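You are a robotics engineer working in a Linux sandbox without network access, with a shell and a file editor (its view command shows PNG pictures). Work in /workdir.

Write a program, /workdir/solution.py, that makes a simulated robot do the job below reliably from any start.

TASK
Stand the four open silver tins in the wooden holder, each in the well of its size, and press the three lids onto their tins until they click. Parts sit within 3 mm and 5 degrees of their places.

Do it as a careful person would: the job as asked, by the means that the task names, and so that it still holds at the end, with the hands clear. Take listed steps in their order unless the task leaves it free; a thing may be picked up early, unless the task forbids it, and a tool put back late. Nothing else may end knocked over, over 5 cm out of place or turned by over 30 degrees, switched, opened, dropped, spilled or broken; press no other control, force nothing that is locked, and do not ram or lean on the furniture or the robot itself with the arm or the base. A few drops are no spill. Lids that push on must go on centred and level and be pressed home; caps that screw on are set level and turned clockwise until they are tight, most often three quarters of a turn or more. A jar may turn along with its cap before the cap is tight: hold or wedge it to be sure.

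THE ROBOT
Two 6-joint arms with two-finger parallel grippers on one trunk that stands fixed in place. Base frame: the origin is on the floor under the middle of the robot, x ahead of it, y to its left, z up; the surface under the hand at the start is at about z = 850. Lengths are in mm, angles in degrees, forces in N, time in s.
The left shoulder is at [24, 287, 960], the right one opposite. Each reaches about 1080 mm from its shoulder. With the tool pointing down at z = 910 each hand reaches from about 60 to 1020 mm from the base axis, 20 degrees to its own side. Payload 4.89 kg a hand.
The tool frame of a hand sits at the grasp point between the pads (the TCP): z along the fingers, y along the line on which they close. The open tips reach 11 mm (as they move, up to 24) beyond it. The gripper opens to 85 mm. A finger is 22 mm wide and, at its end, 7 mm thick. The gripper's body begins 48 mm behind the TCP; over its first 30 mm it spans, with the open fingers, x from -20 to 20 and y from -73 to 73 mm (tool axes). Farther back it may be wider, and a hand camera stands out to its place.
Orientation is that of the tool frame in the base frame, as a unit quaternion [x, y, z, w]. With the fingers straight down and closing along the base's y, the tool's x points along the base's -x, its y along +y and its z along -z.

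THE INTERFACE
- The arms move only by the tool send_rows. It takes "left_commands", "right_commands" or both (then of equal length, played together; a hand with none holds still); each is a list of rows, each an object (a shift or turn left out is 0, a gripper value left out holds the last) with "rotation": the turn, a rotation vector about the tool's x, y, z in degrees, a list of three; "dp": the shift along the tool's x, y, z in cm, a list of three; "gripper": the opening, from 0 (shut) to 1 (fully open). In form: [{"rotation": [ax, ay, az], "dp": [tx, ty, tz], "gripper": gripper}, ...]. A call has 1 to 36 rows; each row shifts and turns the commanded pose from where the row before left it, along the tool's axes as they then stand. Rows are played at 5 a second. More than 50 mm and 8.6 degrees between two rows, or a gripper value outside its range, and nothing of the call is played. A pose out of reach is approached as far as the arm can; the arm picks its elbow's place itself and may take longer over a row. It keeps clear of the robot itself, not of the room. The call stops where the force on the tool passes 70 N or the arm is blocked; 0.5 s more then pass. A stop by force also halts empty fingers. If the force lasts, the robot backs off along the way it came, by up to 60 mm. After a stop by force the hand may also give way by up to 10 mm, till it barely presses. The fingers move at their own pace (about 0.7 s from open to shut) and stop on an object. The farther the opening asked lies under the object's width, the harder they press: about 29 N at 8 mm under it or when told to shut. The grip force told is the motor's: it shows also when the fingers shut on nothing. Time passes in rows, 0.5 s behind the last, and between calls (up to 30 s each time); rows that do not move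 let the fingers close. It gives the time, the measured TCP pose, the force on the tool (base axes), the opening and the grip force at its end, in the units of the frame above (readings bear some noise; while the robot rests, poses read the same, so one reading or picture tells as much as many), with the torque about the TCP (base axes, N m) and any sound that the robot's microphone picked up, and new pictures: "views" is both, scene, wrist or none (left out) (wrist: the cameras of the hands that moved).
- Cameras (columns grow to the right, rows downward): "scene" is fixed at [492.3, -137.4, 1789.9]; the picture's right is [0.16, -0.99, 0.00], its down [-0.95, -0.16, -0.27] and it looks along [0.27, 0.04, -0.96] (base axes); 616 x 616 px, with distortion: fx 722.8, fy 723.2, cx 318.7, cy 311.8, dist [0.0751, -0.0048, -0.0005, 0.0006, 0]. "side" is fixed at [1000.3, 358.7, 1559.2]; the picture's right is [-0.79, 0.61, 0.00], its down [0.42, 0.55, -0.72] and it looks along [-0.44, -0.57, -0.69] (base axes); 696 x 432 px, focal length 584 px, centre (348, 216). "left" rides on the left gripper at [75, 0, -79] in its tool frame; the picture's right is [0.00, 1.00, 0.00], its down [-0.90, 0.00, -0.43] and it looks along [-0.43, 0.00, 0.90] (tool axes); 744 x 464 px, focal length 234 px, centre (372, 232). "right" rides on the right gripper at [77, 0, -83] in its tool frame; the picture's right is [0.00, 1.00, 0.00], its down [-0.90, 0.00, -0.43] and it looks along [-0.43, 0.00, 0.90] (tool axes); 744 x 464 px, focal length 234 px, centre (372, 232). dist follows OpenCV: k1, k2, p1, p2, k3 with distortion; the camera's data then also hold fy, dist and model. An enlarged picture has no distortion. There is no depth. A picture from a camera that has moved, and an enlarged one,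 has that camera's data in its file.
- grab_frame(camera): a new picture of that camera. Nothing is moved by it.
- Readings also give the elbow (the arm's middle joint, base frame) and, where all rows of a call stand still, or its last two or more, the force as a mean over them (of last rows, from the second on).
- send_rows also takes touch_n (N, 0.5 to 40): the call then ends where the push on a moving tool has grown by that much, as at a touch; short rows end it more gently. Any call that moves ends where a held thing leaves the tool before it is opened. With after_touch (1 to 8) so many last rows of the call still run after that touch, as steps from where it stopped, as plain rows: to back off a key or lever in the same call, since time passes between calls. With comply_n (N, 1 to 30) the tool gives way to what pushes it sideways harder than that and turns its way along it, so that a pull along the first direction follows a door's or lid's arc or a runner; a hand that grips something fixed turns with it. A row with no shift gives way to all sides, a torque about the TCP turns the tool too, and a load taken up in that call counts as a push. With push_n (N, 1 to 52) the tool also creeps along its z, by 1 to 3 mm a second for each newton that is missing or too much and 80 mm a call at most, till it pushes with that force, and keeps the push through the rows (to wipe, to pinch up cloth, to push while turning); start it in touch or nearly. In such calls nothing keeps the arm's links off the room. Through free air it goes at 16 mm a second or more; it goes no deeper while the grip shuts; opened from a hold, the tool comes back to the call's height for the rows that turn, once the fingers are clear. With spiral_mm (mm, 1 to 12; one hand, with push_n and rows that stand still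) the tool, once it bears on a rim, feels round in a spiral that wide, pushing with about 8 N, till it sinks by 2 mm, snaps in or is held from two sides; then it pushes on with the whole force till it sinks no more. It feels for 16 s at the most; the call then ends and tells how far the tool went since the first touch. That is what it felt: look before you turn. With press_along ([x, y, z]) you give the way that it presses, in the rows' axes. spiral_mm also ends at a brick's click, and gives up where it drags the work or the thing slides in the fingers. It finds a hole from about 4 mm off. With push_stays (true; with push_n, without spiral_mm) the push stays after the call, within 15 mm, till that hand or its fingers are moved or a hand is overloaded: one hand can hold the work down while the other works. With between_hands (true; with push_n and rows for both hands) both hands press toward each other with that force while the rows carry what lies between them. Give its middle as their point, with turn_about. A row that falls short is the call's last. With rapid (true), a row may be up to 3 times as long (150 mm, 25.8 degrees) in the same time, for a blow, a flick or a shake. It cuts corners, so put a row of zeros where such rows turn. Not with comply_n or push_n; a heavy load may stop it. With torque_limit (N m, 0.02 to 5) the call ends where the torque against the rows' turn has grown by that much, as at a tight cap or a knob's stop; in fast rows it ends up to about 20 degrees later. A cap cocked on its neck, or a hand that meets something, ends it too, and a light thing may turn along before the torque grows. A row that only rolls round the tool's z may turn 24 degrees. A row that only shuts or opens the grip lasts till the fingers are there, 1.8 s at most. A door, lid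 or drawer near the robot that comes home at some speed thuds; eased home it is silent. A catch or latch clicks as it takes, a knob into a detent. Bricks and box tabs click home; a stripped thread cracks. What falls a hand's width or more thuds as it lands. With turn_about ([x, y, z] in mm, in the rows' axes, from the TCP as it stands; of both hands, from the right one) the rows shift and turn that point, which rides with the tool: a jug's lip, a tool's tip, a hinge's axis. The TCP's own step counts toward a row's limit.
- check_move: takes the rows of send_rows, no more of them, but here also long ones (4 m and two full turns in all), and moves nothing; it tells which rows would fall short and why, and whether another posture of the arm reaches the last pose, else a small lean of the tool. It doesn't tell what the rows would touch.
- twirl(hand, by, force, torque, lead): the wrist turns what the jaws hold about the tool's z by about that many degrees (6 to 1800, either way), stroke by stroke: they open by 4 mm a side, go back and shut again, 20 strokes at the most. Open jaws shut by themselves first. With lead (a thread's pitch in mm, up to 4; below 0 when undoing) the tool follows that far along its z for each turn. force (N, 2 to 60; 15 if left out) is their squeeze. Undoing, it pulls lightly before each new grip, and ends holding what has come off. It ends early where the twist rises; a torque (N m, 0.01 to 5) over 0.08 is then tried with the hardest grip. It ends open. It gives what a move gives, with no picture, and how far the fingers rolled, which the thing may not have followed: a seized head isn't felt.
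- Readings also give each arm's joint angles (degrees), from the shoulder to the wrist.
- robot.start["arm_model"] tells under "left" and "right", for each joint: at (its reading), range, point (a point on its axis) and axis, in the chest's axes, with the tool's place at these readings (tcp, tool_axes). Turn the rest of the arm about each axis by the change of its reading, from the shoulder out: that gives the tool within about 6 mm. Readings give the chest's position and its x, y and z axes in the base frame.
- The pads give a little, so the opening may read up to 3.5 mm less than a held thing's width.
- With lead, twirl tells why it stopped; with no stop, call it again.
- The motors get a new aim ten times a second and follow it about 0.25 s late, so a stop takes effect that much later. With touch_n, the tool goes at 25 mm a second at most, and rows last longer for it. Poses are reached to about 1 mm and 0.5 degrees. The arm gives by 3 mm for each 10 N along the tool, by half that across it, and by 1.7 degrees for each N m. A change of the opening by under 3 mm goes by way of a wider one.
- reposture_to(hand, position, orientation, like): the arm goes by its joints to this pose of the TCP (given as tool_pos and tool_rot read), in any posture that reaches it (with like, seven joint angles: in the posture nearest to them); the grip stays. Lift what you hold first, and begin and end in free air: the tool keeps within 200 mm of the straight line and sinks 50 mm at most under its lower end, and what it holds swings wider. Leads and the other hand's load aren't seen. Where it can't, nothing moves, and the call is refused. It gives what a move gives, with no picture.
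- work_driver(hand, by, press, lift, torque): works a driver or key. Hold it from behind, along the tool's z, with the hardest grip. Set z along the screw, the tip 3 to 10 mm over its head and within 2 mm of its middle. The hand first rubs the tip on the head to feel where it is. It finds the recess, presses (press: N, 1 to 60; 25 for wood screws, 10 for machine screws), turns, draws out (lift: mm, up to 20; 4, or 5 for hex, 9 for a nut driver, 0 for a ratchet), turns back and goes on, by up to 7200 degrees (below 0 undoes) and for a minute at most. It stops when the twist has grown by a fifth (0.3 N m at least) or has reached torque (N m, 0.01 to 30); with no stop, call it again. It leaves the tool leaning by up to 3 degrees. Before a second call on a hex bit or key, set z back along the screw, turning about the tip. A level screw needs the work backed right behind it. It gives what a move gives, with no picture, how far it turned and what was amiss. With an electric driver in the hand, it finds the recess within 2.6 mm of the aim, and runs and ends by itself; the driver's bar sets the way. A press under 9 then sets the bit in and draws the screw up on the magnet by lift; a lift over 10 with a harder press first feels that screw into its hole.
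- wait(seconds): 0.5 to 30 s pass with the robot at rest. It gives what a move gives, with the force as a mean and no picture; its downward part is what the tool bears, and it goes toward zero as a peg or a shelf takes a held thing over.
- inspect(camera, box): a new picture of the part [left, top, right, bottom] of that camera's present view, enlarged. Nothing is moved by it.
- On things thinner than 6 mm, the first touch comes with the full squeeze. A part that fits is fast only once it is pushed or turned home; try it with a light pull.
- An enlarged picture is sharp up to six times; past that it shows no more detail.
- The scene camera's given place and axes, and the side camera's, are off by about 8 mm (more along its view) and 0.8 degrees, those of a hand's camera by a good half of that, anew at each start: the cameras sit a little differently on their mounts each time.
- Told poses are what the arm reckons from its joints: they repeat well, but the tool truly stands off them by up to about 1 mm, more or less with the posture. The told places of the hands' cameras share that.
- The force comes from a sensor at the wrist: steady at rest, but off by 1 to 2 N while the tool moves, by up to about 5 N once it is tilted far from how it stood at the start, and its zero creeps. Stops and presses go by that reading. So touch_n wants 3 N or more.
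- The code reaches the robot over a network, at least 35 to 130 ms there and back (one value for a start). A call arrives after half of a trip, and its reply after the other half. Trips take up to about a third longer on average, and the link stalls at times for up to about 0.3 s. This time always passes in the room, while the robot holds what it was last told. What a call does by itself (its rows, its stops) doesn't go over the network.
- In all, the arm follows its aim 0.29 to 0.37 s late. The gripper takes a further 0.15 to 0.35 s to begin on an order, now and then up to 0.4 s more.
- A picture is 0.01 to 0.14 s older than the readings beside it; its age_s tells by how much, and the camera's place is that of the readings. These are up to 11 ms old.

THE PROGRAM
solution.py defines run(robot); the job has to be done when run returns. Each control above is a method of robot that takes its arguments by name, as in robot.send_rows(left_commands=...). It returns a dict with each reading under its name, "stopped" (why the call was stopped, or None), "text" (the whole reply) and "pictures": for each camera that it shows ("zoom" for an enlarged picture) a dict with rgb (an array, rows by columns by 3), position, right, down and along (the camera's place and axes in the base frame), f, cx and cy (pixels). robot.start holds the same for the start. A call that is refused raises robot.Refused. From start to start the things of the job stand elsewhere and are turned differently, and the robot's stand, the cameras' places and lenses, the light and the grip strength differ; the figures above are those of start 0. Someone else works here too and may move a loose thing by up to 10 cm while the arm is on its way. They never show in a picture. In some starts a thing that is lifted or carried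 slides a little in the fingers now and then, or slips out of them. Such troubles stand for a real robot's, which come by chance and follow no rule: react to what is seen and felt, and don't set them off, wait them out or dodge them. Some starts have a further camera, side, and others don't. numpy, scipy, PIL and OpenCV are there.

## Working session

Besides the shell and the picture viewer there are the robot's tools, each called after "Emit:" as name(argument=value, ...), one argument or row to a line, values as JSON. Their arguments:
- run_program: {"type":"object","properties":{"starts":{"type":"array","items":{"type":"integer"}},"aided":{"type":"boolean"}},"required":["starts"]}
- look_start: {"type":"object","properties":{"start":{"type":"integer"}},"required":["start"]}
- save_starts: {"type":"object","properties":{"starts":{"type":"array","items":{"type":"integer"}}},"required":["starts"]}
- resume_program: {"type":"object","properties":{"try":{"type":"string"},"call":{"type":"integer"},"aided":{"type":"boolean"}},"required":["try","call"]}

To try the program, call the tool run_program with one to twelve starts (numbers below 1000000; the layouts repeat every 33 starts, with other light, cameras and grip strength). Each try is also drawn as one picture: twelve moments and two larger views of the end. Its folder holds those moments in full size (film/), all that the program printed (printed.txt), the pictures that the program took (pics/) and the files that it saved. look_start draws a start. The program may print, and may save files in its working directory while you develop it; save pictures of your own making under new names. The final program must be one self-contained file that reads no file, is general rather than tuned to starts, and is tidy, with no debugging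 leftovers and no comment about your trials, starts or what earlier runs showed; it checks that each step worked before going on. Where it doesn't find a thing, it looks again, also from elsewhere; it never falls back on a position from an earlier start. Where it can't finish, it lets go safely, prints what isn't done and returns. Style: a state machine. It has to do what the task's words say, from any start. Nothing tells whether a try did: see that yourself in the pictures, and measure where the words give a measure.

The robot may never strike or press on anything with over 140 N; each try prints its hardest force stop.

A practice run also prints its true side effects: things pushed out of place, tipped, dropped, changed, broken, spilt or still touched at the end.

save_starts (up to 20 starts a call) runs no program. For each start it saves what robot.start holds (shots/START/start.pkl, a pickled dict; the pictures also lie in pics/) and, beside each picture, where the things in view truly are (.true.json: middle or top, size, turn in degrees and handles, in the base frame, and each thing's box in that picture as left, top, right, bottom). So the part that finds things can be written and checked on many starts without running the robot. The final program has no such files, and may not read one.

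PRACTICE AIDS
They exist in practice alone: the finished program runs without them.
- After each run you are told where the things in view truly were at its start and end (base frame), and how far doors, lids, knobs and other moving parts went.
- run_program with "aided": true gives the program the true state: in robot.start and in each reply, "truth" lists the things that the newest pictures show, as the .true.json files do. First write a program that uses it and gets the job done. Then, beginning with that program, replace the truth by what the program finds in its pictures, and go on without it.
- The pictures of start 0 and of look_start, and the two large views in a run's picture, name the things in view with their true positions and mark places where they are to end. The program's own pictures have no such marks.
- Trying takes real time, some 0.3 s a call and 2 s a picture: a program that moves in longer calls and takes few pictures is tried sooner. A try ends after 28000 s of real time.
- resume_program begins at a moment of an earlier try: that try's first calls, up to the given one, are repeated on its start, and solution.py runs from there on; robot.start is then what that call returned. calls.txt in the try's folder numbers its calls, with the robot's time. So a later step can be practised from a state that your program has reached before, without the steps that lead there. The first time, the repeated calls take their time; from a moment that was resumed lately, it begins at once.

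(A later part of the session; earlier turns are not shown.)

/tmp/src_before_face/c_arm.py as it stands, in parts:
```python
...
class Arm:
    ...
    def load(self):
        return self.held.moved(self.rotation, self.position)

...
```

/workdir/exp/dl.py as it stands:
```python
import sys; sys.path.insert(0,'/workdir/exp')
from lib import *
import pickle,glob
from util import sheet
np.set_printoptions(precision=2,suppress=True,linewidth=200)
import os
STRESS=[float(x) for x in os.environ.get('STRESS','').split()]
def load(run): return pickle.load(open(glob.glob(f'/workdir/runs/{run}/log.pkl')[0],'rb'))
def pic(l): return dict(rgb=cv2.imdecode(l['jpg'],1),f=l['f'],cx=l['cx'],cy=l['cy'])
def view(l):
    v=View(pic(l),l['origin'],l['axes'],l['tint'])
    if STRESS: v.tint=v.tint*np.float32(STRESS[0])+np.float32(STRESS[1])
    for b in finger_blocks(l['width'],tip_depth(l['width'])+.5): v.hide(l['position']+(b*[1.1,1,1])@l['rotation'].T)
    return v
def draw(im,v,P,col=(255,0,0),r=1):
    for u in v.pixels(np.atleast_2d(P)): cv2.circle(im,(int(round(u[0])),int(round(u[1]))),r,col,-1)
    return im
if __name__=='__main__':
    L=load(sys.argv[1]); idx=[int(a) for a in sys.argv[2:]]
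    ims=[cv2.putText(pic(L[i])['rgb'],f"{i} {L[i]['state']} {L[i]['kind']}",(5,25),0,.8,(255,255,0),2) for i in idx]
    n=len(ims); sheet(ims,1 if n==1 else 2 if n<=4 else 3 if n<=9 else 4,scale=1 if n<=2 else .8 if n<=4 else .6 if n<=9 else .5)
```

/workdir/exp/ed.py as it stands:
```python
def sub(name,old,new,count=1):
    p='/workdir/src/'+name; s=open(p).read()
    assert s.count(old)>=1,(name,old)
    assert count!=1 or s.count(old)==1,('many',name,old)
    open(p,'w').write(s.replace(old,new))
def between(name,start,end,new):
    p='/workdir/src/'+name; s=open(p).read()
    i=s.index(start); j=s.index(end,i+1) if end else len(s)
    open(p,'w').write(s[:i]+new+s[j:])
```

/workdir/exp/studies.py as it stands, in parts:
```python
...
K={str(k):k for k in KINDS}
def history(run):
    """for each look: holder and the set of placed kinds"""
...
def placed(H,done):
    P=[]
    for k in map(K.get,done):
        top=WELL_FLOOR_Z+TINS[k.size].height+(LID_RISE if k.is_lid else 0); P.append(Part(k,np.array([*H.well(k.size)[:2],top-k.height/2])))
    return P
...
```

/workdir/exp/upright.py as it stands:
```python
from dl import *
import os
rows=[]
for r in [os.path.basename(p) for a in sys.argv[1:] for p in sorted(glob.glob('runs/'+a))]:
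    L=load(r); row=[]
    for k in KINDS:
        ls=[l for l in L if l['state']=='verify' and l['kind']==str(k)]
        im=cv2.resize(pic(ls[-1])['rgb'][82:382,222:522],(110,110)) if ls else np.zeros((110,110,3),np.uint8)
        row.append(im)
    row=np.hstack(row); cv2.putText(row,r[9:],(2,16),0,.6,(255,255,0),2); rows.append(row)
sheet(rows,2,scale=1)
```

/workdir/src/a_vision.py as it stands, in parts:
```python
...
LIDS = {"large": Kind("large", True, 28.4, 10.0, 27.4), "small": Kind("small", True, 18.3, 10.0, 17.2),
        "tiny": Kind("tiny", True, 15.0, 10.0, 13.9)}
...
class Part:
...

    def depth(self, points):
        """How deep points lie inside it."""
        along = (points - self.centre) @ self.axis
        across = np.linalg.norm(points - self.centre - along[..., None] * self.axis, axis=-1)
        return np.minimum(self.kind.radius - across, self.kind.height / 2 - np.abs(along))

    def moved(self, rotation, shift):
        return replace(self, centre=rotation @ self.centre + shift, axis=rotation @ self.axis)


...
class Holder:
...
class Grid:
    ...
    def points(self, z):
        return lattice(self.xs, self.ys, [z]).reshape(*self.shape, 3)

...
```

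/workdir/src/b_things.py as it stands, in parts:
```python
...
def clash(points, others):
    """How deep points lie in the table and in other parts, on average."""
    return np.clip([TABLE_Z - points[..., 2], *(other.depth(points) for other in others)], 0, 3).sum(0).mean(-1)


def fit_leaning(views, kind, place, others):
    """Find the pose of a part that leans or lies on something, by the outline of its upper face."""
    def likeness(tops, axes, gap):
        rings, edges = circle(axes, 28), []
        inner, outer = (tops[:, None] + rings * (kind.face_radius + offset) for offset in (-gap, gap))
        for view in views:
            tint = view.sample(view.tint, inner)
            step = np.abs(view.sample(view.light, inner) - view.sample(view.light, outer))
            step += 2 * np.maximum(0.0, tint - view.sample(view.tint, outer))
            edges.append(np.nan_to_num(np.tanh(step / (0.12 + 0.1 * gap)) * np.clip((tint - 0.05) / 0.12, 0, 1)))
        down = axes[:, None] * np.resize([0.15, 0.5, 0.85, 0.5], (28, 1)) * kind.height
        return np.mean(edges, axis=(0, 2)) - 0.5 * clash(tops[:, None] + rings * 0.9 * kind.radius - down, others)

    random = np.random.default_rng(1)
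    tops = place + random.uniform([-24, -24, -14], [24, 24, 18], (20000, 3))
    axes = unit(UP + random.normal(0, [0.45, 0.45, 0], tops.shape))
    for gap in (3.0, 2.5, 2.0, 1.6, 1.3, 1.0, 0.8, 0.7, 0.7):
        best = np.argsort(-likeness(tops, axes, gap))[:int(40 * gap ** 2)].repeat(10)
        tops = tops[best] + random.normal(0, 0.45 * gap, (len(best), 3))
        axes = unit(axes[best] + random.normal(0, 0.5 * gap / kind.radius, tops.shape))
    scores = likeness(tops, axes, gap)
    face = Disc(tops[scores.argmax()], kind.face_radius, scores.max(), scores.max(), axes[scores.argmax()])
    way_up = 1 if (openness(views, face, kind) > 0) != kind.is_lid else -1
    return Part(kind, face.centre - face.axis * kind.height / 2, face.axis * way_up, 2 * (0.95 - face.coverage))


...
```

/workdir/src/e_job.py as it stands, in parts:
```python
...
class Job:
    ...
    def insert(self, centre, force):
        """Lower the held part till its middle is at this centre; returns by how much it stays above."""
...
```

View /workdir/pics/a.png

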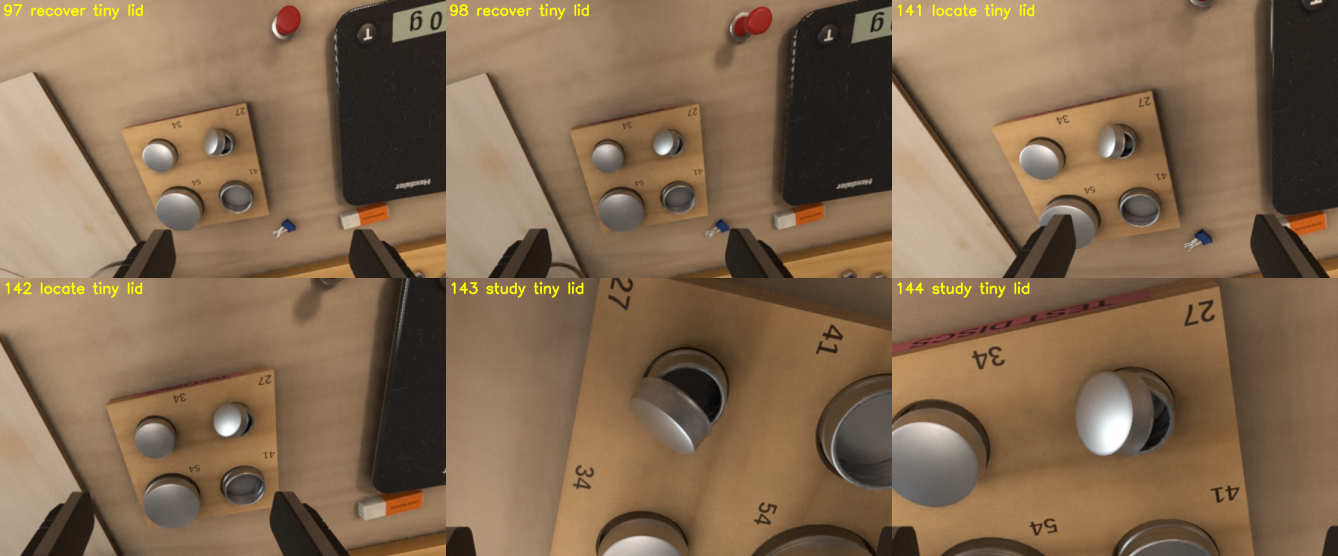

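```bash
cd /workdir; python3 exp/studies.py '021_*' '016_*' '017_*' '013_*' '022_*' '023_*' '024_*' > /tmp/studies.txt; cat > exp/t45.py <<'EOF'
from studies import *
from multiprocessing import Pool
cv2.setNumThreads(1)
S=pickle.load(open('/tmp/studies.pkl','rb'))
def one(n):
    x=S[n]; V=[view(l) for l in x['looks']]; kind=K[x['kind']]; place=x['looks'][0]['target']
    if len(V)<2: return None
    P=placed(Holder(*x['H']),x['done']-{x['kind']})
    a=fit_leaning(V,kind,place,P); W=[view(l) for l in x['scan']]; c=fit_leaning(W,kind,place,P)
    return [a.misfit,a.tilt,*a.centre,c.misfit,np.linalg.norm(a.centre-c.centre)]
R=Pool().map(one,range(len(S)),1); pickle.dump(R,open(f'/tmp/{sys.argv[1]}.pkl','wb'))
if len(sys.argv)>2:
    Q=pickle.load(open(f'/tmp/{sys.argv[2]}.pkl','rb'))
    for n,(r,q) in enumerate(zip(R,Q)):
        if r and (min(r[0],q[0])<.4 and abs(r[0]-q[0])>.06 or min(r[5],q[5])<.33 and abs(r[5]-q[5])>.08):
            print(n,S[n]['run'][:3]+S[n]['run'][9:],S[n]['kind'],'%.2f t%.0f |%.2f d%.0f -> %.2f t%.0f |%.2f d%.0f'%(q[0],q[1],q[5],q[6],r[0],r[1],r[5],r[6]))
EOF
python3 exp/t45.py base; python3 - <<'EOF'
import sys,re; sys.path.insert(0,'exp')
from ed import *
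between('a_vision.py','''    def depth(self, points):''','''    def moved(''','''    def depth(self, points):
        """How deep points lie in or under it."""
        offsets = points - self.centre
        return np.minimum(self.kind.radius - np.hypot(offsets[..., 0], offsets[..., 1]), self.half_height - offsets[..., 2])

''')
sub('b_things.py','(20000, 3)','(30000, 3)')
sub('b_things.py','[0.45, 0.45, 0]','[0.6, 0.6, 0]')
EOF
python3 exp/t45.py v2 base
```

```text
9 0212 large tin 0.18 t2 |0.23 d7 -> 0.25 t6 |0.24 d6
20 0214 small lid 0.83 t19 |0.33 d2 -> 0.39 t46 |0.33 d2
```

```bash
cd /workdir; cat > exp/t46.py <<'EOF'
from studies import *
f=lambda p:f"{p.misfit:.2f} {p.centre.round().astype(int).tolist()} t{p.tilt:.0f}"
run='024_start20'; L=load(run); h=history(run)
for idx in [(97,98),(106,107),(112,113),(117,118),(133,134),(139,140),(141,142),(114,115,116),(143,144,145)]:
    H,done=h[idx[0]]; print(idx,f(fit_leaning([view(L[i]) for i in idx],LIDS['tiny'],np.array([838.3,128.2,879.2]),placed(H,done))))
EOF
python3 exp/t46.py; echo squared; sed -i 's/- 0.5 \* clash(tops\[:, None\] + rings \* 0.9 \* kind.radius - down, others)/- clash(tops[:, None] + rings * 0.9 * kind.radius - down, others) ** 2/' src/b_things.py; python3 exp/t46.py; python3 exp/t45.py v3 v2
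```

```text
(97, 98) 0.41 [834, 126, 884] t55
(106, 107) 0.35 [835, 126, 883] t54
(112, 113) 0.26 [835, 126, 883] t54
(117, 118) 0.63 [832, 129, 895] t144
(133, 134) 0.54 [833, 134, 896] t137
(139, 140) 0.45 [831, 130, 893] t148
(141, 142) 0.27 [835, 126, 884] t53
(114, 115, 116) 0.30 [835, 125, 883] t52
(143, 144, 145) 0.24 [835, 126, 882] t53
squared
(97, 98) 0.29 [835, 126, 883] t56
(106, 107) 0.29 [835, 126, 882] t55
(112, 113) 0.20 [835, 126, 883] t55
(117, 118) 0.57 [838, 132, 872] t171
(133, 134) 0.48 [837, 130, 876] t174
(139, 140) 0.38 [832, 130, 893] t146
(141, 142) 0.21 [836, 126, 882] t55
(114, 115, 116) 0.25 [835, 125, 883] t54
(143, 144, 145) 0.22 [835, 125, 882] t53
10 0212 large tin 0.29 t21 |-0.02 d4 -> 0.17 t21 |-0.03 d3
80 02318 small lid -0.01 t21 |0.09 d0 -> -0.07 t22 |0.00 d1
91 0234 tiny lid 0.09 t21 |0.17 d0 -> -0.01 t21 |0.04 d1
101 02422 small lid 0.25 t13 |0.12 d1 -> 0.15 t12 |0.02 d2
112 02429 small lid -0.02 t21 |0.04 d1 -> -0.08 t19 |-0.04 d1
```

```bash
cd /workdir; python3 - <<'EOF'
import sys,re; sys.path.insert(0,'exp')
from ed import *
between('a_vision.py','''        offsets = points - self.centre
''','''    def moved(''','''        across = np.linalg.norm((points - self.centre)[..., :2], axis=-1)
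        return np.minimum(self.kind.radius - across, self.centre[2] + self.half_height - points[..., 2])

''')
sub('b_things.py','"""How deep points lie in the table and in other parts, on average."""','"""How deep points lie in the table and in or under other parts, on average."""')
EOF
awk 'length>120' src/[a-z]_*.py; ./build.sh dev
```

```text
1645 solution.py
```

Emit:
run_program(
  starts=[108,109,111,112,114,116,119,122,125,132],
)

```text
start 108: the program ran to its end; ended at 406 s after 238 calls; force stops 0; side effects: none; picture: runs/025_start108/film.png
truly, at the start (base frame, mm): tiny silver tin middle [725.0, -258.0, 863.0], turned 94.0 degrees; small silver tin middle [930.0, -137.0, 873.0], turned 78.0 degrees; silver disc tin middle [842.0, -157.0, 871.0], turned 93.0 degrees; large silver tin middle [901.0, -246.0, 874.0], turned -108.0 degrees; tiny silver lid middle [717.0, -61.0, 855.0], turned -95.0 degrees; small silver lid middle [759.0, 8.0, 855.0], turned -104.0 degrees; large silver lid middle [727.0, 104.0, 855.0], turned -82.0 degrees; pick-up magnet middle [740.0, 170.0, 872.0], turned -90.0 degrees; kitchen scale tare button middle [764.0, 245.0, 869.0], slid to -0.0 (shut 0.0, open 2.0); glass bowl middle [799.0, -384.0, 890.0], turned -90.0 degrees; small binder clip jaw middle [798.0, -389.0, 874.0], turned to -0.0 degrees (shut 0.0, open 38.0); small binder clip lever middle [802.0, -394.0, 879.0], turned to -0.0 degrees (shut 0.0, open 160.0); cell tester test button middle [790.0, 444.0, 876.0], slid to -0.0 (shut 0.0, open 5.0); kitchen scale middle [850.0, 300.0, 859.0], turned -90.0 degrees; small binder clip jaw middle [819.0, -398.0, 879.0], turned to -0.0 degrees (shut 0.0, open 38.0)
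truly, at the end (base frame, mm): tiny silver tin middle [840.0, 80.0, 874.0], turned 86.0 degrees; small silver tin middle [840.0, 9.0, 874.0], turned 89.0 degrees; silver disc tin middle [913.0, 81.0, 873.0], turned 113.0 degrees; large silver tin middle [910.0, 10.0, 876.0], turned -57.0 degrees; tiny silver lid middle [840.0, 80.0, 881.0], turned -74.0 degrees; small silver lid middle [840.0, 9.0, 881.0], turned -134.0 degrees; large silver lid middle [910.0, 10.0, 884.0], turned -42.0 degrees; cell tester middle [769.0, 475.0, 862.0], turned -90.0 degrees; cell tester test button middle [790.0, 444.0, 876.0], slid to -0.0 (shut 0.0, open 5.0); aa battery middle [737.0, 600.0, 857.0], turned -82.0 degrees; glass bowl middle [799.0, -384.0, 890.0], turned -90.0 degrees; small binder clip jaw middle [798.0, -389.0, 874.0], turned to -0.0 degrees (shut 0.0, open 38.0); small binder clip lever middle [802.0, -394.0, 879.0], turned to -0.0 degrees (shut 0.0, open 160.0)
truly, parts that move: kitchen scale tare button slides from 0 (shut) to 2 (open) mm: -0 at the start, -0 to -0 on the way, -0 at the end; small binder clip jaw turns from 0 (shut) to 38 (open) degrees: -0 at the start, -0 to -0 on the way, -0 at the end; small binder clip lever turns from 0 (shut) to 160 (open) degrees: -0 at the start, -0 to -0 on the way, -0 at the end; cell tester test button slides from 0 (shut) to 5 (open) mm: -0 at the start, -0 to -0 on the way, -0 at the end; small binder clip jaw turns from 0 (shut) to 38 (open) degrees: -0 at the start, -0 to -0 on the way, -0 at the end; small binder clip jaw turns from 0 (shut) to 38 (open) degrees: -0 at the start, -0 to -0 on the way, -0 at the end; bend of the ribbon cable turns from -80 (shut) to 80 (open) degrees: 0 at the start, 0 to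 0 on the way, 0 at the end; small binder clip lever turns from 0 (shut) to 160 (open) degrees: -0 at the start, -0 to -0 on the way, -0 at the end
All four tins stand in their wells, and the lids are on. t 405.9

start 109: the program ran to its end; ended at 462 s after 275 calls; force stops 0; side effects: none; picture: runs/025_start109/film.png
truly, at the start (base frame, mm): tiny silver tin middle [781.0, -280.0, 873.0], turned -176.0 degrees; small silver tin middle [906.0, -134.0, 873.0], turned -137.0 degrees; silver disc tin middle [818.0, -158.0, 871.0], turned -113.0 degrees; large silver tin middle [917.0, -250.0, 874.0], turned -91.0 degrees; tiny silver lid middle [740.0, -55.0, 855.0], turned -90.0 degrees; small silver lid middle [730.0, 5.0, 855.0], turned -82.0 degrees; large silver lid middle [737.0, 106.0, 855.0], turned -77.0 degrees; pick-up magnet middle [740.0, 170.0, 872.0], turned -90.0 degrees; kitchen scale tare button middle [764.0, 245.0, 869.0], slid to -0.0 (shut 0.0, open 2.0); wooden disc holder middle [875.0, 45.0, 861.0], turned -90.0 degrees; kitchen scale middle [850.0, 300.0, 859.0], turned -90.0 degrees; glass bowl middle [799.0, -384.0, 890.0], turned -90.0 degrees; small binder clip lever middle [802.0, -394.0, 879.0], turned to -0.0 degrees (shut 0.0, open 160.0); small binder clip jaw middle [798.0, -389.0, 874.0], turned to -0.0 degrees (shut 0.0, open 38.0); small binder clip middle [798.0, -389.0, 872.0], turned -109.0 degrees; small binder clip lever middle [802.0, -394.0, 876.0], turned to -0.0 degrees (shut 0.0, open 160.0)
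truly, at the end (base frame, mm): tiny silver tin middle [840.0, 80.0, 874.0], turned -106.0 degrees; small silver tin middle [840.0, 8.0, 874.0], turned -99.0 degrees; silver disc tin middle [912.0, 80.0, 873.0], turned -93.0 degrees; large silver tin middle [912.0, 8.0, 876.0], turned -71.0 degrees; tiny silver lid middle [840.0, 80.0, 881.0], turned -60.0 degrees; small silver lid middle [840.0, 8.0, 881.0], turned -103.0 degrees; large silver lid middle [912.0, 8.0, 884.0], turned -75.0 degrees; cell tester middle [769.0, 475.0, 862.0], turned -90.0 degrees; cell tester test button middle [790.0, 444.0, 876.0], slid to -0.0 (shut 0.0, open 5.0); glass bowl middle [799.0, -384.0, 890.0], turned -90.0 degrees; aa battery middle [737.0, 600.0, 857.0], turned -82.0 degrees; small binder clip jaw middle [798.0, -389.0, 874.0], turned to -0.0 degrees (shut 0.0, open 38.0); small binder clip middle [798.0, -389.0, 872.0], turned -109.0 degrees; small binder clip lever middle [802.0, -394.0, 879.0], turned to -0.0 degrees (shut 0.0, open 160.0); small binder clip lever middle [802.0, -394.0, 876.0], turned to -0.0 degrees (shut 0.0, open 160.0)
truly, parts that move: kitchen scale tare button slides from 0 (shut) to 2 (open) mm: -0 at the start, -0 to -0 on the way, -0 at the end; small binder clip lever turns from 0 (shut) to 160 (open) degrees: -0 at the start, -0 to -0 on the way, -0 at the end; small binder clip jaw turns from 0 (shut) to 38 (open) degrees: -0 at the start, -0 to -0 on the way, -0 at the end; small binder clip lever turns from 0 (shut) to 160 (open) degrees: -0 at the start, -0 to -0 on the way, -0 at the end; small binder clip jaw turns from 0 (shut) to 38 (open) degrees: -0 at the start, -0 to -0 on the way, -0 at the end; small binder clip jaw turns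 from 0 (shut) to 38 (open) degrees: -0 at the start, -0 to -0 on the way, -0 at the end; cell tester test button slides from 0 (shut) to 5 (open) mm: -0 at the start, -0 to -0 on the way, -0 at the end; small binder clip lever turns from 0 (shut) to 160 (open) degrees: -0 at the start, -0 to -0 on the way, -0 at the end
pick (small tin): the small tin isn't where it was expected
verify (large lid): the large lid isn't where it was expected
All four tins stand in their wells, and the lids are on. t 461.6

start 111: the program ran to its end; ended at 406 s after 251 calls; force stops 0; side effects: none; picture: runs/025_start111/film.png
truly, at the start (base frame, mm): tiny silver tin middle [712.0, -324.0, 863.0], turned -89.0 degrees; small silver tin middle [927.0, -219.0, 873.0], turned 33.0 degrees; silver disc tin middle [825.0, -190.0, 871.0], turned -90.0 degrees; large silver tin middle [892.0, -298.0, 874.0], turned -46.0 degrees; tiny silver lid middle [740.0, -105.0, 855.0], turned -90.0 degrees; small silver lid middle [726.0, -46.0, 855.0], turned 147.0 degrees; large silver lid middle [756.0, 37.0, 855.0], turned -88.0 degrees; glass bowl middle [779.0, -423.0, 890.0], turned -93.0 degrees; small binder clip jaw middle [778.0, -428.0, 874.0], turned to -0.0 degrees (shut 0.0, open 38.0); small binder clip lever middle [782.0, -434.0, 879.0], turned to -0.0 degrees (shut 0.0, open 160.0); small binder clip middle [778.0, -428.0, 872.0], turned -112.0 degrees; small binder clip lever middle [782.0, -433.0, 876.0], turned to -0.0 degrees (shut 0.0, open 160.0); small binder clip jaw middle [798.0, -438.0, 879.0], turned to -0.0 degrees (shut 0.0, open 38.0); pick-up magnet middle [740.0, 120.0, 872.0], turned -90.0 degrees; small binder clip middle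 [798.0, -438.0, 877.0], turned 74.0 degrees; kitchen scale tare button middle [764.0, 195.0, 869.0], slid to -0.0 (shut 0.0, open 2.0)
truly, at the end (base frame, mm): tiny silver tin middle [840.0, 31.0, 874.0], turned -82.0 degrees; small silver tin middle [840.0, -41.0, 874.0], turned 53.0 degrees; silver disc tin middle [911.0, 32.0, 873.0], turned -81.0 degrees; large silver tin middle [911.0, -42.0, 876.0], turned -15.0 degrees; tiny silver lid middle [840.0, 31.0, 881.0], turned -117.0 degrees; small silver lid middle [840.0, -41.0, 881.0], turned 97.0 degrees; large silver lid middle [911.0, -42.0, 884.0], turned -38.0 degrees; aa battery middle [737.0, 550.0, 857.0], turned -82.0 degrees; glass bowl middle [779.0, -423.0, 890.0], turned -93.0 degrees; cell tester middle [769.0, 425.0, 862.0], turned -90.0 degrees; small binder clip jaw middle [778.0, -428.0, 874.0], turned to -0.0 degrees (shut 0.0, open 38.0); small binder clip middle [778.0, -428.0, 872.0], turned -112.0 degrees; small binder clip lever middle [782.0, -434.0, 879.0], turned to -0.0 degrees (shut 0.0, open 160.0); small binder clip lever middle [782.0, -433.0, 876.0], turned to -0.0 degrees (shut 0.0, open 160.0); small binder clip jaw middle [798.0, -438.0, 879.0], turned to -0.0 degrees (shut 0.0, open 38.0); small binder clip middle [798.0, -438.0, 877.0], turned 74.0 degrees
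truly, parts that move: small binder clip jaw turns from 0 (shut) to 38 (open) degrees: -0 at the start, -0 to -0 on the way, -0 at the end; small binder clip lever turns from 0 (shut) to 160 (open) degrees: -0 at the start, -0 to -0 on the way, -0 at the end; small binder clip lever turns from 0 (shut) to 160 (open) degrees: -0 at the start, -0 to -0 on the way, -0 at the end; small binder clip jaw turns from 0 (shut) to 38 (open) degrees: -0 at the start, -0 to -0 on the way, -0 at the end; kitchen scale tare button slides from 0 (shut) to 2 (open) mm: -0 at the start, -0 to -0 on the way, -0 at the end; small binder clip jaw turns from 0 (shut) to 38 (open) degrees: -0 at the start, -0 to -0 on the way, -0 at the end; small binder clip lever turns from 0 (shut) to 160 (open) degrees: -0 at the start, -0 to -0 on the way, -0 at the end; small binder clip lever turns from 0 (shut) to 160 (open) degrees: -0 at the start, -0 to -0 on the way, -0 at the end
pick (tiny lid): the tiny lid isn't where it was expected
All four tins stand in their wells, and the lids are on. t 406.2

start 112: the program ran to its end; ended at 385 s after 230 calls; force stops 0; side effects: none; picture: runs/025_start112/film.png
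truly, at the start (base frame, mm): tiny silver tin middle [818.0, -156.0, 873.0], turned 100.0 degrees; small silver tin middle [896.0, -36.0, 873.0], turned -65.0 degrees; silver disc tin middle [815.0, -100.0, 871.0], turned 26.0 degrees; large silver tin middle [912.0, -198.0, 874.0], turned 51.0 degrees; tiny silver lid middle [740.0, 45.0, 855.0], turned -90.0 degrees; small silver lid middle [744.0, 112.0, 855.0], turned -93.0 degrees; large silver lid middle [749.0, 198.0, 855.0], turned -105.0 degrees; pick-up magnet middle [740.0, 270.0, 872.0], turned -90.0 degrees; kitchen scale tare button middle [764.0, 345.0, 869.0], slid to -0.0 (shut 0.0, open 2.0); glass bowl middle [799.0, -284.0, 890.0], turned -90.0 degrees; small binder clip jaw middle [798.0, -289.0, 874.0], turned to -0.0 degrees (shut 0.0, open 38.0); small binder clip lever middle [802.0, -294.0, 879.0], turned to -0.0 degrees (shut 0.0, open 160.0); small binder clip middle [798.0, -289.0, 872.0], turned -109.0 degrees; small binder clip lever middle [802.0, -294.0, 876.0], turned to -0.0 degrees (shut 0.0, open 160.0); small binder clip jaw middle [819.0, -298.0, 879.0], turned to -0.0 degrees (shut 0.0, open 38.0); small binder clip middle [819.0, -298.0, 877.0], turned 77.0 degrees
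truly, at the end (base frame, mm): tiny silver tin middle [840.0, 181.0, 874.0], turned 131.0 degrees; small silver tin middle [840.0, 108.0, 874.0], turned -54.0 degrees; silver disc tin middle [910.0, 180.0, 873.0], turned 46.0 degrees; large silver tin middle [911.0, 108.0, 876.0], turned 61.0 degrees; tiny silver lid middle [840.0, 181.0, 881.0], turned -80.0 degrees; small silver lid middle [840.0, 108.0, 881.0], turned -73.0 degrees; large silver lid middle [911.0, 108.0, 884.0], turned -75.0 degrees; kitchen scale tare button middle [764.0, 345.0, 869.0], slid to -0.0 (shut 0.0, open 2.0); pick-up magnet middle [740.0, 270.0, 872.0], turned -90.0 degrees; cell tester test button middle [790.0, 544.0, 876.0], slid to -0.0 (shut 0.0, open 5.0)
truly, parts that move: kitchen scale tare button slides from 0 (shut) to 2 (open) mm: -0 at the start, -0 to -0 on the way, -0 at the end; small binder clip jaw turns from 0 (shut) to 38 (open) degrees: -0 at the start, -0 to -0 on the way, -0 at the end; small binder clip lever turns from 0 (shut) to 160 (open) degrees: -0 at the start, -0 to -0 on the way, -0 at the end; small binder clip lever turns from 0 (shut) to 160 (open) degrees: -0 at the start, -0 to -0 on the way, -0 at the end; small binder clip jaw turns from 0 (shut) to 38 (open) degrees: -0 at the start, -0 to -0 on the way, -0 at the end; cell tester test button slides from 0 (shut) to 5 (open) mm: -0 at the start, -0 to -0 on the way, -0 at the end; bend of the ribbon cable turns from -80 (shut) to 80 (open) degrees: 0 at the start, 0 to 0 on the way, 0 at the end; small binder clip lever turns from 0 (shut) to 160 (open) degrees: -0 at the start, -0 to -0 on the way, -0 at the end
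All four tins stand in their wells, and the lids are on. t 385.2

start 114: the program ran to its end; ended at 344 s after 211 calls; force stops 0; side effects: none; picture: runs/025_start114/film.png
truly, at the start (base frame, mm): tiny silver tin middle [752.0, -277.0, 873.0], turned 86.0 degrees; small silver tin middle [920.0, -215.0, 873.0], turned -90.0 degrees; silver disc tin middle [837.0, -228.0, 871.0], turned -90.0 degrees; large silver tin middle [920.0, -363.0, 874.0], turned -6.0 degrees; tiny silver lid middle [730.0, -100.0, 855.0], turned -87.0 degrees; small silver lid middle [819.0, 113.0, 855.0], turned 127.0 degrees; large silver lid middle [756.0, 30.0, 855.0], turned -89.0 degrees; glass bowl middle [799.0, -434.0, 890.0], turned -90.0 degrees; small binder clip lever middle [802.0, -444.0, 879.0], turned to -0.0 degrees (shut 0.0, open 160.0); small binder clip jaw middle [798.0, -439.0, 874.0], turned to -0.0 degrees (shut 0.0, open 38.0); small binder clip middle [798.0, -439.0, 872.0], turned -109.0 degrees; small binder clip jaw middle [819.0, -448.0, 879.0], turned to -0.0 degrees (shut 0.0, open 38.0); pick-up magnet middle [740.0, 120.0, 872.0], turned -90.0 degrees
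truly, at the end (base frame, mm): tiny silver tin middle [840.0, 30.0, 874.0], turned 106.0 degrees; small silver tin middle [840.0, -41.0, 874.0], turned -81.0 degrees; silver disc tin middle [912.0, 33.0, 873.0], turned -69.0 degrees; large silver tin middle [912.0, -40.0, 876.0], turned 31.0 degrees; tiny silver lid middle [840.0, 30.0, 881.0], turned -77.0 degrees; small silver lid middle [840.0, -41.0, 881.0], turned 146.0 degrees; large silver lid middle [912.0, -40.0, 884.0], turned -89.0 degrees; aa battery middle [737.0, 550.0, 857.0], turned -82.0 degrees; cell tester middle [769.0, 425.0, 862.0], turned -90.0 degrees; glass bowl middle [799.0, -434.0, 890.0], turned -90.0 degrees; small binder clip jaw middle [798.0, -439.0, 874.0], turned to -0.0 degrees (shut 0.0, open 38.0); small binder clip lever middle [802.0, -444.0, 879.0], turned to -0.0 degrees (shut 0.0, open 160.0); aa battery middle [772.0, 554.0, 857.0], turned -95.0 degrees
truly, parts that move: small binder clip lever turns from 0 (shut) to 160 (open) degrees: -0 at the start, -0 to -0 on the way, -0 at the end; small binder clip jaw turns from 0 (shut) to 38 (open) degrees: -0 at the start, -0 to -0 on the way, -0 at the end; small binder clip jaw turns from 0 (shut) to 38 (open) degrees: -0 at the start, -0 to -0 on the way, -0 at the end; small binder clip jaw turns from 0 (shut) to 38 (open) degrees: -0 at the start, -0 to -0 on the way, -0 at the end; kitchen scale tare button slides from 0 (shut) to 2 (open) mm: -0 at the start, -0 to -0 on the way, -0 at the end; small binder clip lever turns from 0 (shut) to 160 (open) degrees: -0 at the start, -0 to -0 on the way, -0 at the end; small binder clip lever turns from 0 (shut) to 160 (open) degrees: -0 at the start, -0 to -0 on the way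, -0 at the end; small binder clip lever turns from 0 (shut) to 160 (open) degrees: -0 at the start, -0 to -0 on the way, -0 at the end
All four tins stand in their wells, and the lids are on. t 343.8

start 116: the program ran to its end; ended at 406 s after 236 calls; force stops 0; side effects: none; picture: runs/025_start116/film.png
truly, at the start (base frame, mm): tiny silver tin middle [674.0, -142.0, 863.0], turned -85.0 degrees; small silver tin middle [852.0, -18.0, 873.0], turned 83.0 degrees; silver disc tin middle [787.0, -28.0, 871.0], turned -90.0 degrees; large silver tin middle [835.0, -115.0, 874.0], turned -90.0 degrees; tiny silver lid middle [687.0, 100.0, 855.0], turned -109.0 degrees; small silver lid middle [700.0, 164.0, 855.0], turned -151.0 degrees; large silver lid middle [689.0, 245.0, 855.0], turned -124.0 degrees; glass bowl middle [749.0, -234.0, 890.0], turned -90.0 degrees; small binder clip lever middle [752.0, -244.0, 879.0], turned to -0.0 degrees (shut 0.0, open 160.0); small binder clip jaw middle [748.0, -239.0, 874.0], turned to -0.0 degrees (shut 0.0, open 38.0); small binder clip middle [748.0, -239.0, 872.0], turned -109.0 degrees; small binder clip jaw middle [769.0, -248.0, 879.0], turned to -0.0 degrees (shut 0.0, open 38.0); small binder clip middle [769.0, -248.0, 877.0], turned 77.0 degrees; plywood base board middle [869.0, -95.0, 856.0], turned -85.0 degrees; tied cable bundle middle [857.0, -332.0, 861.0], turned -90.0 degrees; pick-up magnet middle [690.0, 320.0, 872.0], turned -90.0 degrees
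truly, at the end (base frame, mm): tiny silver tin middle [790.0, 230.0, 874.0], turned -86.0 degrees; small silver tin middle [790.0, 158.0, 874.0], turned 93.0 degrees; silver disc tin middle [862.0, 232.0, 873.0], turned -80.0 degrees; large silver tin middle [863.0, 159.0, 876.0], turned -89.0 degrees; tiny silver lid middle [790.0, 230.0, 881.0], turned -99.0 degrees; small silver lid middle [790.0, 158.0, 881.0], turned -172.0 degrees; large silver lid middle [863.0, 159.0, 884.0], turned -84.0 degrees; pick-up magnet middle [690.0, 320.0, 872.0], turned -90.0 degrees; kitchen scale tare button middle [714.0, 395.0, 869.0], slid to -0.0 (shut 0.0, open 2.0); foam screen wiper middle [730.0, -570.0, 865.0]; cell tester spring contact middle [686.0, 655.0, 869.0], slid to -0.0 (shut 0.0, open 1.0); cell tester test button middle [740.0, 594.0, 876.0], slid to -0.0 (shut 0.0, open 5.0); cell tester middle [719.0, 625.0, 862.0], turned -90.0 degrees; glass bowl middle [749.0, -234.0, 890.0], turned -90.0 degrees; small binder clip lever middle [752.0, -244.0, 879.0], turned to -0.0 degrees (shut 0.0, open 160.0); small binder clip jaw middle [748.0, -239.0, 874.0], turned to -0.0 degrees (shut 0.0, open 38.0)
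truly, parts that move: small binder clip lever turns from 0 (shut) to 160 (open) degrees: -0 at the start, -0 to -0 on the way, -0 at the end; small binder clip jaw turns from 0 (shut) to 38 (open) degrees: -0 at the start, -0 to -0 on the way, -0 at the end; small binder clip jaw turns from 0 (shut) to 38 (open) degrees: -0 at the start, -0 to -0 on the way, -0 at the end; kitchen scale tare button slides from 0 (shut) to 2 (open) mm: -0 at the start, -0 to -0 on the way, -0 at the end; small binder clip jaw turns from 0 (shut) to 38 (open) degrees: -0 at the start, -0 to -0 on the way, -0 at the end; cell tester spring contact slides from 0 (shut) to 1 (open) mm: -0 at the start, -0 to -0 on the way, -0 at the end; cell tester test button slides from 0 (shut) to 5 (open) mm: -0 at the start, -0 to -0 on the way, -0 at the end; bend of the ribbon cable turns from -80 (shut) to 80 (open) degrees: 0 at the start, 0 to 0 on the way, 0 at the end
All four tins stand in their wells, and the lids are on. t 405.5

start 119: the program ran to its end; ended at 361 s after 213 calls; force stops 0; side effects: none; picture: runs/025_start119/film.png
truly, at the start (base frame, mm): tiny silver tin middle [749.0, -204.0, 873.0], turned 163.0 degrees; small silver tin middle [908.0, -141.0, 873.0], turned -28.0 degrees; silver disc tin middle [826.0, -126.0, 871.0], turned -91.0 degrees; large silver tin middle [894.0, -220.0, 874.0], turned -143.0 degrees; tiny silver lid middle [732.0, -4.0, 855.0], turned -87.0 degrees; small silver lid middle [732.0, 62.0, 855.0], turned -162.0 degrees; large silver lid middle [755.0, 147.0, 855.0], turned -85.0 degrees; glass bowl middle [784.0, -331.0, 890.0], turned -91.0 degrees; small binder clip lever middle [787.0, -341.0, 879.0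], turned to -0.0 degrees (shut 0.0, open 160.0); small binder clip jaw middle [783.0, -336.0, 874.0], turned to -0.0 degrees (shut 0.0, open 38.0); small binder clip middle [782.0, -336.0, 872.0], turned -110.0 degrees; small binder clip lever middle [787.0, -341.0, 876.0], turned to -0.0 degrees (shut 0.0, open 160.0); small binder clip jaw middle [803.0, -345.0, 879.0], turned to -0.0 degrees (shut 0.0, open 38.0); small binder clip middle [803.0, -345.0, 877.0], turned 76.0 degrees; pick-up magnet middle [740.0, 220.0, 872.0], turned -90.0 degrees; kitchen scale tare button middle [764.0, 295.0, 869.0], slid to -0.0 (shut 0.0, open 2.0)
truly, at the end (base frame, mm): tiny silver tin middle [840.0, 130.0, 874.0], turned -178.0 degrees; small silver tin middle [840.0, 58.0, 874.0], turned -14.0 degrees; silver disc tin middle [911.0, 131.0, 873.0], turned -71.0 degrees; large silver tin middle [912.0, 58.0, 876.0], turned -113.0 degrees; tiny silver lid middle [840.0, 130.0, 881.0], turned -27.0 degrees; small silver lid middle [840.0, 58.0, 881.0], turned 178.0 degrees; large silver lid middle [912.0, 58.0, 884.0], turned -75.0 degrees; glass bowl middle [784.0, -331.0, 890.0], turned -91.0 degrees; cell tester middle [769.0, 525.0, 862.0], turned -90.0 degrees; kitchen scale tare button middle [764.0, 295.0, 869.0], slid to -0.0 (shut 0.0, open 2.0); cell tester test button middle [790.0, 494.0, 876.0], slid to -0.0 (shut 0.0, open 5.0); small binder clip lever middle [787.0, -341.0, 879.0], turned to -0.0 degrees (shut 0.0, open 160.0); small binder clip jaw middle [783.0, -336.0, 874.0], turned to -0.0 degrees (shut 0.0, open 38.0); small binder clip middle [782.0, -336.0, 872.0], turned -110.0 degrees; small binder clip lever middle [787.0, -341.0, 876.0], turned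 to -0.0 degrees (shut 0.0, open 160.0); pick-up magnet middle [740.0, 220.0, 872.0], turned -90.0 degrees
truly, parts that move: small binder clip lever turns from 0 (shut) to 160 (open) degrees: -0 at the start, -0 to -0 on the way, -0 at the end; small binder clip jaw turns from 0 (shut) to 38 (open) degrees: -0 at the start, -0 to -0 on the way, -0 at the end; small binder clip lever turns from 0 (shut) to 160 (open) degrees: -0 at the start, -0 to -0 on the way, -0 at the end; small binder clip jaw turns from 0 (shut) to 38 (open) degrees: -0 at the start, -0 to -0 on the way, -0 at the end; kitchen scale tare button slides from 0 (shut) to 2 (open) mm: -0 at the start, -0 to -0 on the way, -0 at the end; small binder clip jaw turns from 0 (shut) to 38 (open) degrees: -0 at the start, -0 to -0 on the way, -0 at the end; cell tester test button slides from 0 (shut) to 5 (open) mm: -0 at the start, -0 to -0 on the way, -0 at the end; small binder clip lever turns from 0 (shut) to 160 (open) degrees: -0 at the start, -0 to -0 on the way, -0 at the end
All four tins stand in their wells, and the lids are on. t 361.1

start 122: the program ran to its end; ended at 346 s after 212 calls; force stops 0; side effects: none; picture: runs/025_start122/film.png
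truly, at the start (base frame, mm): tiny silver tin middle [742.0, -218.0, 873.0], turned -120.0 degrees; small silver tin middle [870.0, -115.0, 873.0], turned -90.0 degrees; silver disc tin middle [756.0, -141.0, 871.0], turned 53.0 degrees; large silver tin middle [858.0, -256.0, 874.0], turned -11.0 degrees; tiny silver lid middle [690.0, -5.0, 855.0], turned -90.0 degrees; small silver lid middle [705.0, 58.0, 855.0], turned -129.0 degrees; large silver lid middle [681.0, 135.0, 855.0], turned -105.0 degrees; pick-up magnet middle [690.0, 220.0, 872.0], turned -90.0 degrees; kitchen scale tare button middle [714.0, 295.0, 869.0], slid to -0.0 (shut 0.0, open 2.0); kitchen scale middle [800.0, 350.0, 859.0], turned -90.0 degrees; wooden disc holder middle [825.0, 95.0, 861.0], turned -90.0 degrees; glass bowl middle [749.0, -334.0, 890.0], turned -90.0 degrees; cell tester test button middle [740.0, 494.0, 876.0], slid to -0.0 (shut 0.0, open 5.0); small binder clip jaw middle [748.0, -339.0, 874.0], turned to -0.0 degrees (shut 0.0, open 38.0); small binder clip lever middle [752.0, -344.0, 879.0], turned to -0.0 degrees (shut 0.0, open 160.0); small binder clip middle [748.0, -339.0, 872.0], turned -109.0 degrees
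truly, at the end (base frame, mm): tiny silver tin middle [790.0, 131.0, 874.0], turned -100.0 degrees; small silver tin middle [790.0, 59.0, 874.0], turned -81.0 degrees; silver disc tin middle [861.0, 130.0, 873.0], turned 73.0 degrees; large silver tin middle [862.0, 58.0, 876.0], turned 39.0 degrees; tiny silver lid middle [790.0, 131.0, 881.0], turned -80.0 degrees; small silver lid middle [790.0, 59.0, 881.0], turned -139.0 degrees; large silver lid middle [862.0, 58.0, 884.0], turned -75.0 degrees; cell tester spring contact middle [686.0, 555.0, 869.0], slid to -0.0 (shut 0.0, open 1.0); cell tester test button middle [740.0, 494.0, 876.0], slid to -0.0 (shut 0.0, open 5.0); cell tester middle [719.0, 525.0, 862.0], turned -90.0 degrees; kitchen scale tare button middle [714.0, 295.0, 869.0], slid to -0.0 (shut 0.0, open 2.0); glass bowl middle [749.0, -334.0, 890.0], turned -90.0 degrees; small binder clip lever middle [752.0, -344.0, 879.0], turned to -0.0 degrees (shut 0.0, open 160.0); small binder clip jaw middle [748.0, -339.0, 874.0], turned to -0.0 degrees (shut 0.0, open 38.0); pick-up magnet middle [690.0, 220.0, 872.0], turned -90.0 degrees; small binder clip jaw middle [769.0, -348.0, 879.0], turned to -0.0 degrees (shut 0.0, open 38.0)
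truly, parts that move: kitchen scale tare button slides from 0 (shut) to 2 (open) mm: -0 at the start, -0 to -0 on the way, -0 at the end; cell tester test button slides from 0 (shut) to 5 (open) mm: -0 at the start, -0 to -0 on the way, -0 at the end; small binder clip jaw turns from 0 (shut) to 38 (open) degrees: -0 at the start, -0 to -0 on the way, -0 at the end; small binder clip lever turns from 0 (shut) to 160 (open) degrees: -0 at the start, -0 to -0 on the way, -0 at the end; small binder clip jaw turns from 0 (shut) to 38 (open) degrees: -0 at the start, -0 to -0 on the way, -0 at the end; small binder clip jaw turns from 0 (shut) to 38 (open) degrees: -0 at the start, -0 to -0 on the way, -0 at the end; cell tester spring contact slides from 0 (shut) to 1 (open) mm: -0 at the start, -0 to -0 on the way, -0 at the end; bend of the ribbon cable turns from -80 (shut) to 80 (open) degrees: 0 at the start, 0 to 0 on the way, 0 at the end
All four tins stand in their wells, and the lids are on. t 346.0

start 125: the program ran to its end; ended at 409 s after 236 calls; force stops 0; side effects: none; picture: runs/025_start125/film.png
truly, at the start (base frame, mm): tiny silver tin middle [670.0, -250.0, 863.0], turned 90.0 degrees; small silver tin middle [886.0, -183.0, 873.0], turned -98.0 degrees; silver disc tin middle [761.0, -159.0, 871.0], turned 43.0 degrees; large silver tin middle [855.0, -292.0, 874.0], turned -117.0 degrees; tiny silver lid middle [682.0, -38.0, 855.0], turned 69.0 degrees; small silver lid middle [677.0, 22.0, 855.0], turned -43.0 degrees; large silver lid middle [698.0, 107.0, 855.0], turned -94.0 degrees; pick-up magnet middle [690.0, 170.0, 872.0], turned -90.0 degrees; kitchen scale tare button middle [714.0, 245.0,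 869.0], slid to -0.0 (shut 0.0, open 2.0); glass bowl middle [749.0, -384.0, 890.0], turned -90.0 degrees; small binder clip jaw middle [748.0, -389.0, 874.0], turned to -0.0 degrees (shut 0.0, open 38.0); small binder clip lever middle [752.0, -394.0, 879.0], turned to -0.0 degrees (shut 0.0, open 160.0); small binder clip middle [748.0, -389.0, 872.0], turned -109.0 degrees; small binder clip lever middle [752.0, -394.0, 876.0], turned to -0.0 degrees (shut 0.0, open 160.0); small binder clip jaw middle [769.0, -398.0, 879.0], turned to -0.0 degrees (shut 0.0, open 38.0); small binder clip middle [769.0, -398.0, 877.0], turned 77.0 degrees
truly, at the end (base frame, mm): tiny silver tin middle [790.0, 82.0, 874.0], turned -167.0 degrees; small silver tin middle [790.0, 8.0, 874.0], turned -88.0 degrees; silver disc tin middle [862.0, 81.0, 873.0], turned 64.0 degrees; large silver tin middle [862.0, 8.0, 876.0], turned -77.0 degrees; tiny silver lid middle [790.0, 82.0, 881.0], turned 79.0 degrees; small silver lid middle [790.0, 8.0, 881.0], turned -4.0 degrees; large silver lid middle [862.0, 8.0, 884.0], turned -64.0 degrees; cell tester middle [719.0, 475.0, 862.0], turned -90.0 degrees; cell tester test button middle [740.0, 444.0, 876.0], slid to -0.0 (shut 0.0, open 5.0); glass bowl middle [749.0, -384.0, 890.0], turned -90.0 degrees; aa battery middle [687.0, 600.0, 857.0], turned -82.0 degrees; small binder clip jaw middle [748.0, -389.0, 874.0], turned to -0.0 degrees (shut 0.0, open 38.0); small binder clip lever middle [752.0, -394.0, 879.0], turned to -0.0 degrees (shut 0.0, open 160.0); small binder clip middle [748.0, -389.0, 872.0], turned -109.0 degrees; small binder clip lever middle [752.0, -394.0, 876.0], turned to -0.0 degrees (shut 0.0, open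 160.0); small binder clip jaw middle [769.0, -398.0, 879.0], turned to -0.0 degrees (shut 0.0, open 38.0)
truly, parts that move: kitchen scale tare button slides from 0 (shut) to 2 (open) mm: -0 at the start, -0 to -0 on the way, -0 at the end; small binder clip jaw turns from 0 (shut) to 38 (open) degrees: -0 at the start, -0 to -0 on the way, -0 at the end; small binder clip lever turns from 0 (shut) to 160 (open) degrees: -0 at the start, -0 to -0 on the way, -0 at the end; small binder clip lever turns from 0 (shut) to 160 (open) degrees: -0 at the start, -0 to -0 on the way, -0 at the end; small binder clip jaw turns from 0 (shut) to 38 (open) degrees: -0 at the start, -0 to -0 on the way, -0 at the end; cell tester test button slides from 0 (shut) to 5 (open) mm: -0 at the start, -0 to -0 on the way, -0 at the end; small binder clip jaw turns from 0 (shut) to 38 (open) degrees: -0 at the start, -0 to -0 on the way, -0 at the end; small binder clip lever turns from 0 (shut) to 160 (open) degrees: -0 at the start, -0 to -0 on the way, -0 at the end
All four tins stand in their wells, and the lids are on. t 409.4

start 132: the program ran to its end; ended at 411 s after 233 calls; force stops 0; side effects: none; picture: runs/025_start132/film.png
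truly, at the start (base frame, mm): tiny silver tin middle [720.0, -320.0, 866.0], turned -80.0 degrees; small silver tin middle [909.0, -203.0, 873.0], turned -95.0 degrees; silver disc tin middle [806.0, -186.0, 871.0], turned 37.0 degrees; large silver tin middle [869.0, -288.0, 874.0], turned -28.0 degrees; tiny silver lid middle [740.0, -105.0, 855.0], turned -90.0 degrees; small silver lid middle [743.0, -39.0, 855.0], turned -75.0 degrees; large silver lid middle [746.0, 45.0, 855.0], turned -108.0 degrees; glass bowl middle [768.0, -410.0, 890.0], turned -95.0 degrees; small binder clip jaw middle [767.0, -414.0, 874.0], turned to -0.0 degrees (shut 0.0, open 38.0); small binder clip lever middle [771.0, -420.0, 879.0], turned to -0.0 degrees (shut 0.0, open 160.0); small binder clip middle [766.0, -414.0, 872.0], turned -115.0 degrees; small binder clip lever middle [771.0, -420.0, 876.0], turned to -0.0 degrees (shut 0.0, open 160.0); small binder clip jaw middle [787.0, -425.0, 879.0], turned to -0.0 degrees (shut 0.0, open 38.0); pick-up magnet middle [740.0, 120.0, 872.0], turned -90.0 degrees; small binder clip middle [787.0, -425.0, 877.0], turned 71.0 degrees
truly, at the end (base frame, mm): tiny silver tin middle [840.0, 31.0, 874.0], turned -36.0 degrees; small silver tin middle [840.0, -41.0, 874.0], turned -83.0 degrees; silver disc tin middle [912.0, 31.0, 873.0], turned 48.0 degrees; large silver tin middle [912.0, -42.0, 876.0], turned 6.0 degrees; tiny silver lid middle [840.0, 31.0, 881.0], turned -31.0 degrees; small silver lid middle [840.0, -41.0, 881.0], turned -85.0 degrees; large silver lid middle [912.0, -42.0, 884.0], turned -127.0 degrees; glass bowl middle [768.0, -410.0, 890.0], turned -95.0 degrees; small binder clip jaw middle [767.0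, -414.0, 874.0], turned to -0.0 degrees (shut 0.0, open 38.0); small binder clip lever middle [771.0, -420.0, 879.0], turned to -0.0 degrees (shut 0.0, open 160.0); small binder clip middle [766.0, -414.0, 872.0], turned -115.0 degrees; small binder clip lever middle [771.0, -420.0, 876.0], turned to -0.0 degrees (shut 0.0, open 160.0); aa battery middle [737.0, 550.0, 857.0], turned -82.0 degrees; cell tester middle [769.0, 425.0, 862.0], turned -90.0 degrees; small binder clip jaw middle [787.0, -425.0, 879.0], turned to -0.0 degrees (shut 0.0, open 38.0); small binder clip middle [787.0, -425.0, 877.0], turned 71.0 degrees
truly, parts that move: small binder clip jaw turns from 0 (shut) to 38 (open) degrees: -0 at the start, -0 to -0 on the way, -0 at the end; small binder clip lever turns from 0 (shut) to 160 (open) degrees: -0 at the start, -0 to -0 on the way, -0 at the end; small binder clip lever turns from 0 (shut) to 160 (open) degrees: -0 at the start, -0 to -0 on the way, -0 at the end; small binder clip jaw turns from 0 (shut) to 38 (open) degrees: -0 at the start, -0 to -0 on the way, -0 at the end; kitchen scale tare button slides from 0 (shut) to 2 (open) mm: -0 at the start, -0 to -0 on the way, -0 at the end; cell tester spring contact slides from 0 (shut) to 1 (open) mm: -0 at the start, -0 to -0 on the way, -0 at the end; cell tester test button slides from 0 (shut) to 5 (open) mm: -0 at the start, -0 to -0 on the way, -0 at the end; small binder clip jaw turns from 0 (shut) to 38 (open) degrees: -0 at the start, -0 to -0 on the way, -0 at the end
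All four tins stand in their wells, and the lids are on. t 411.0
```

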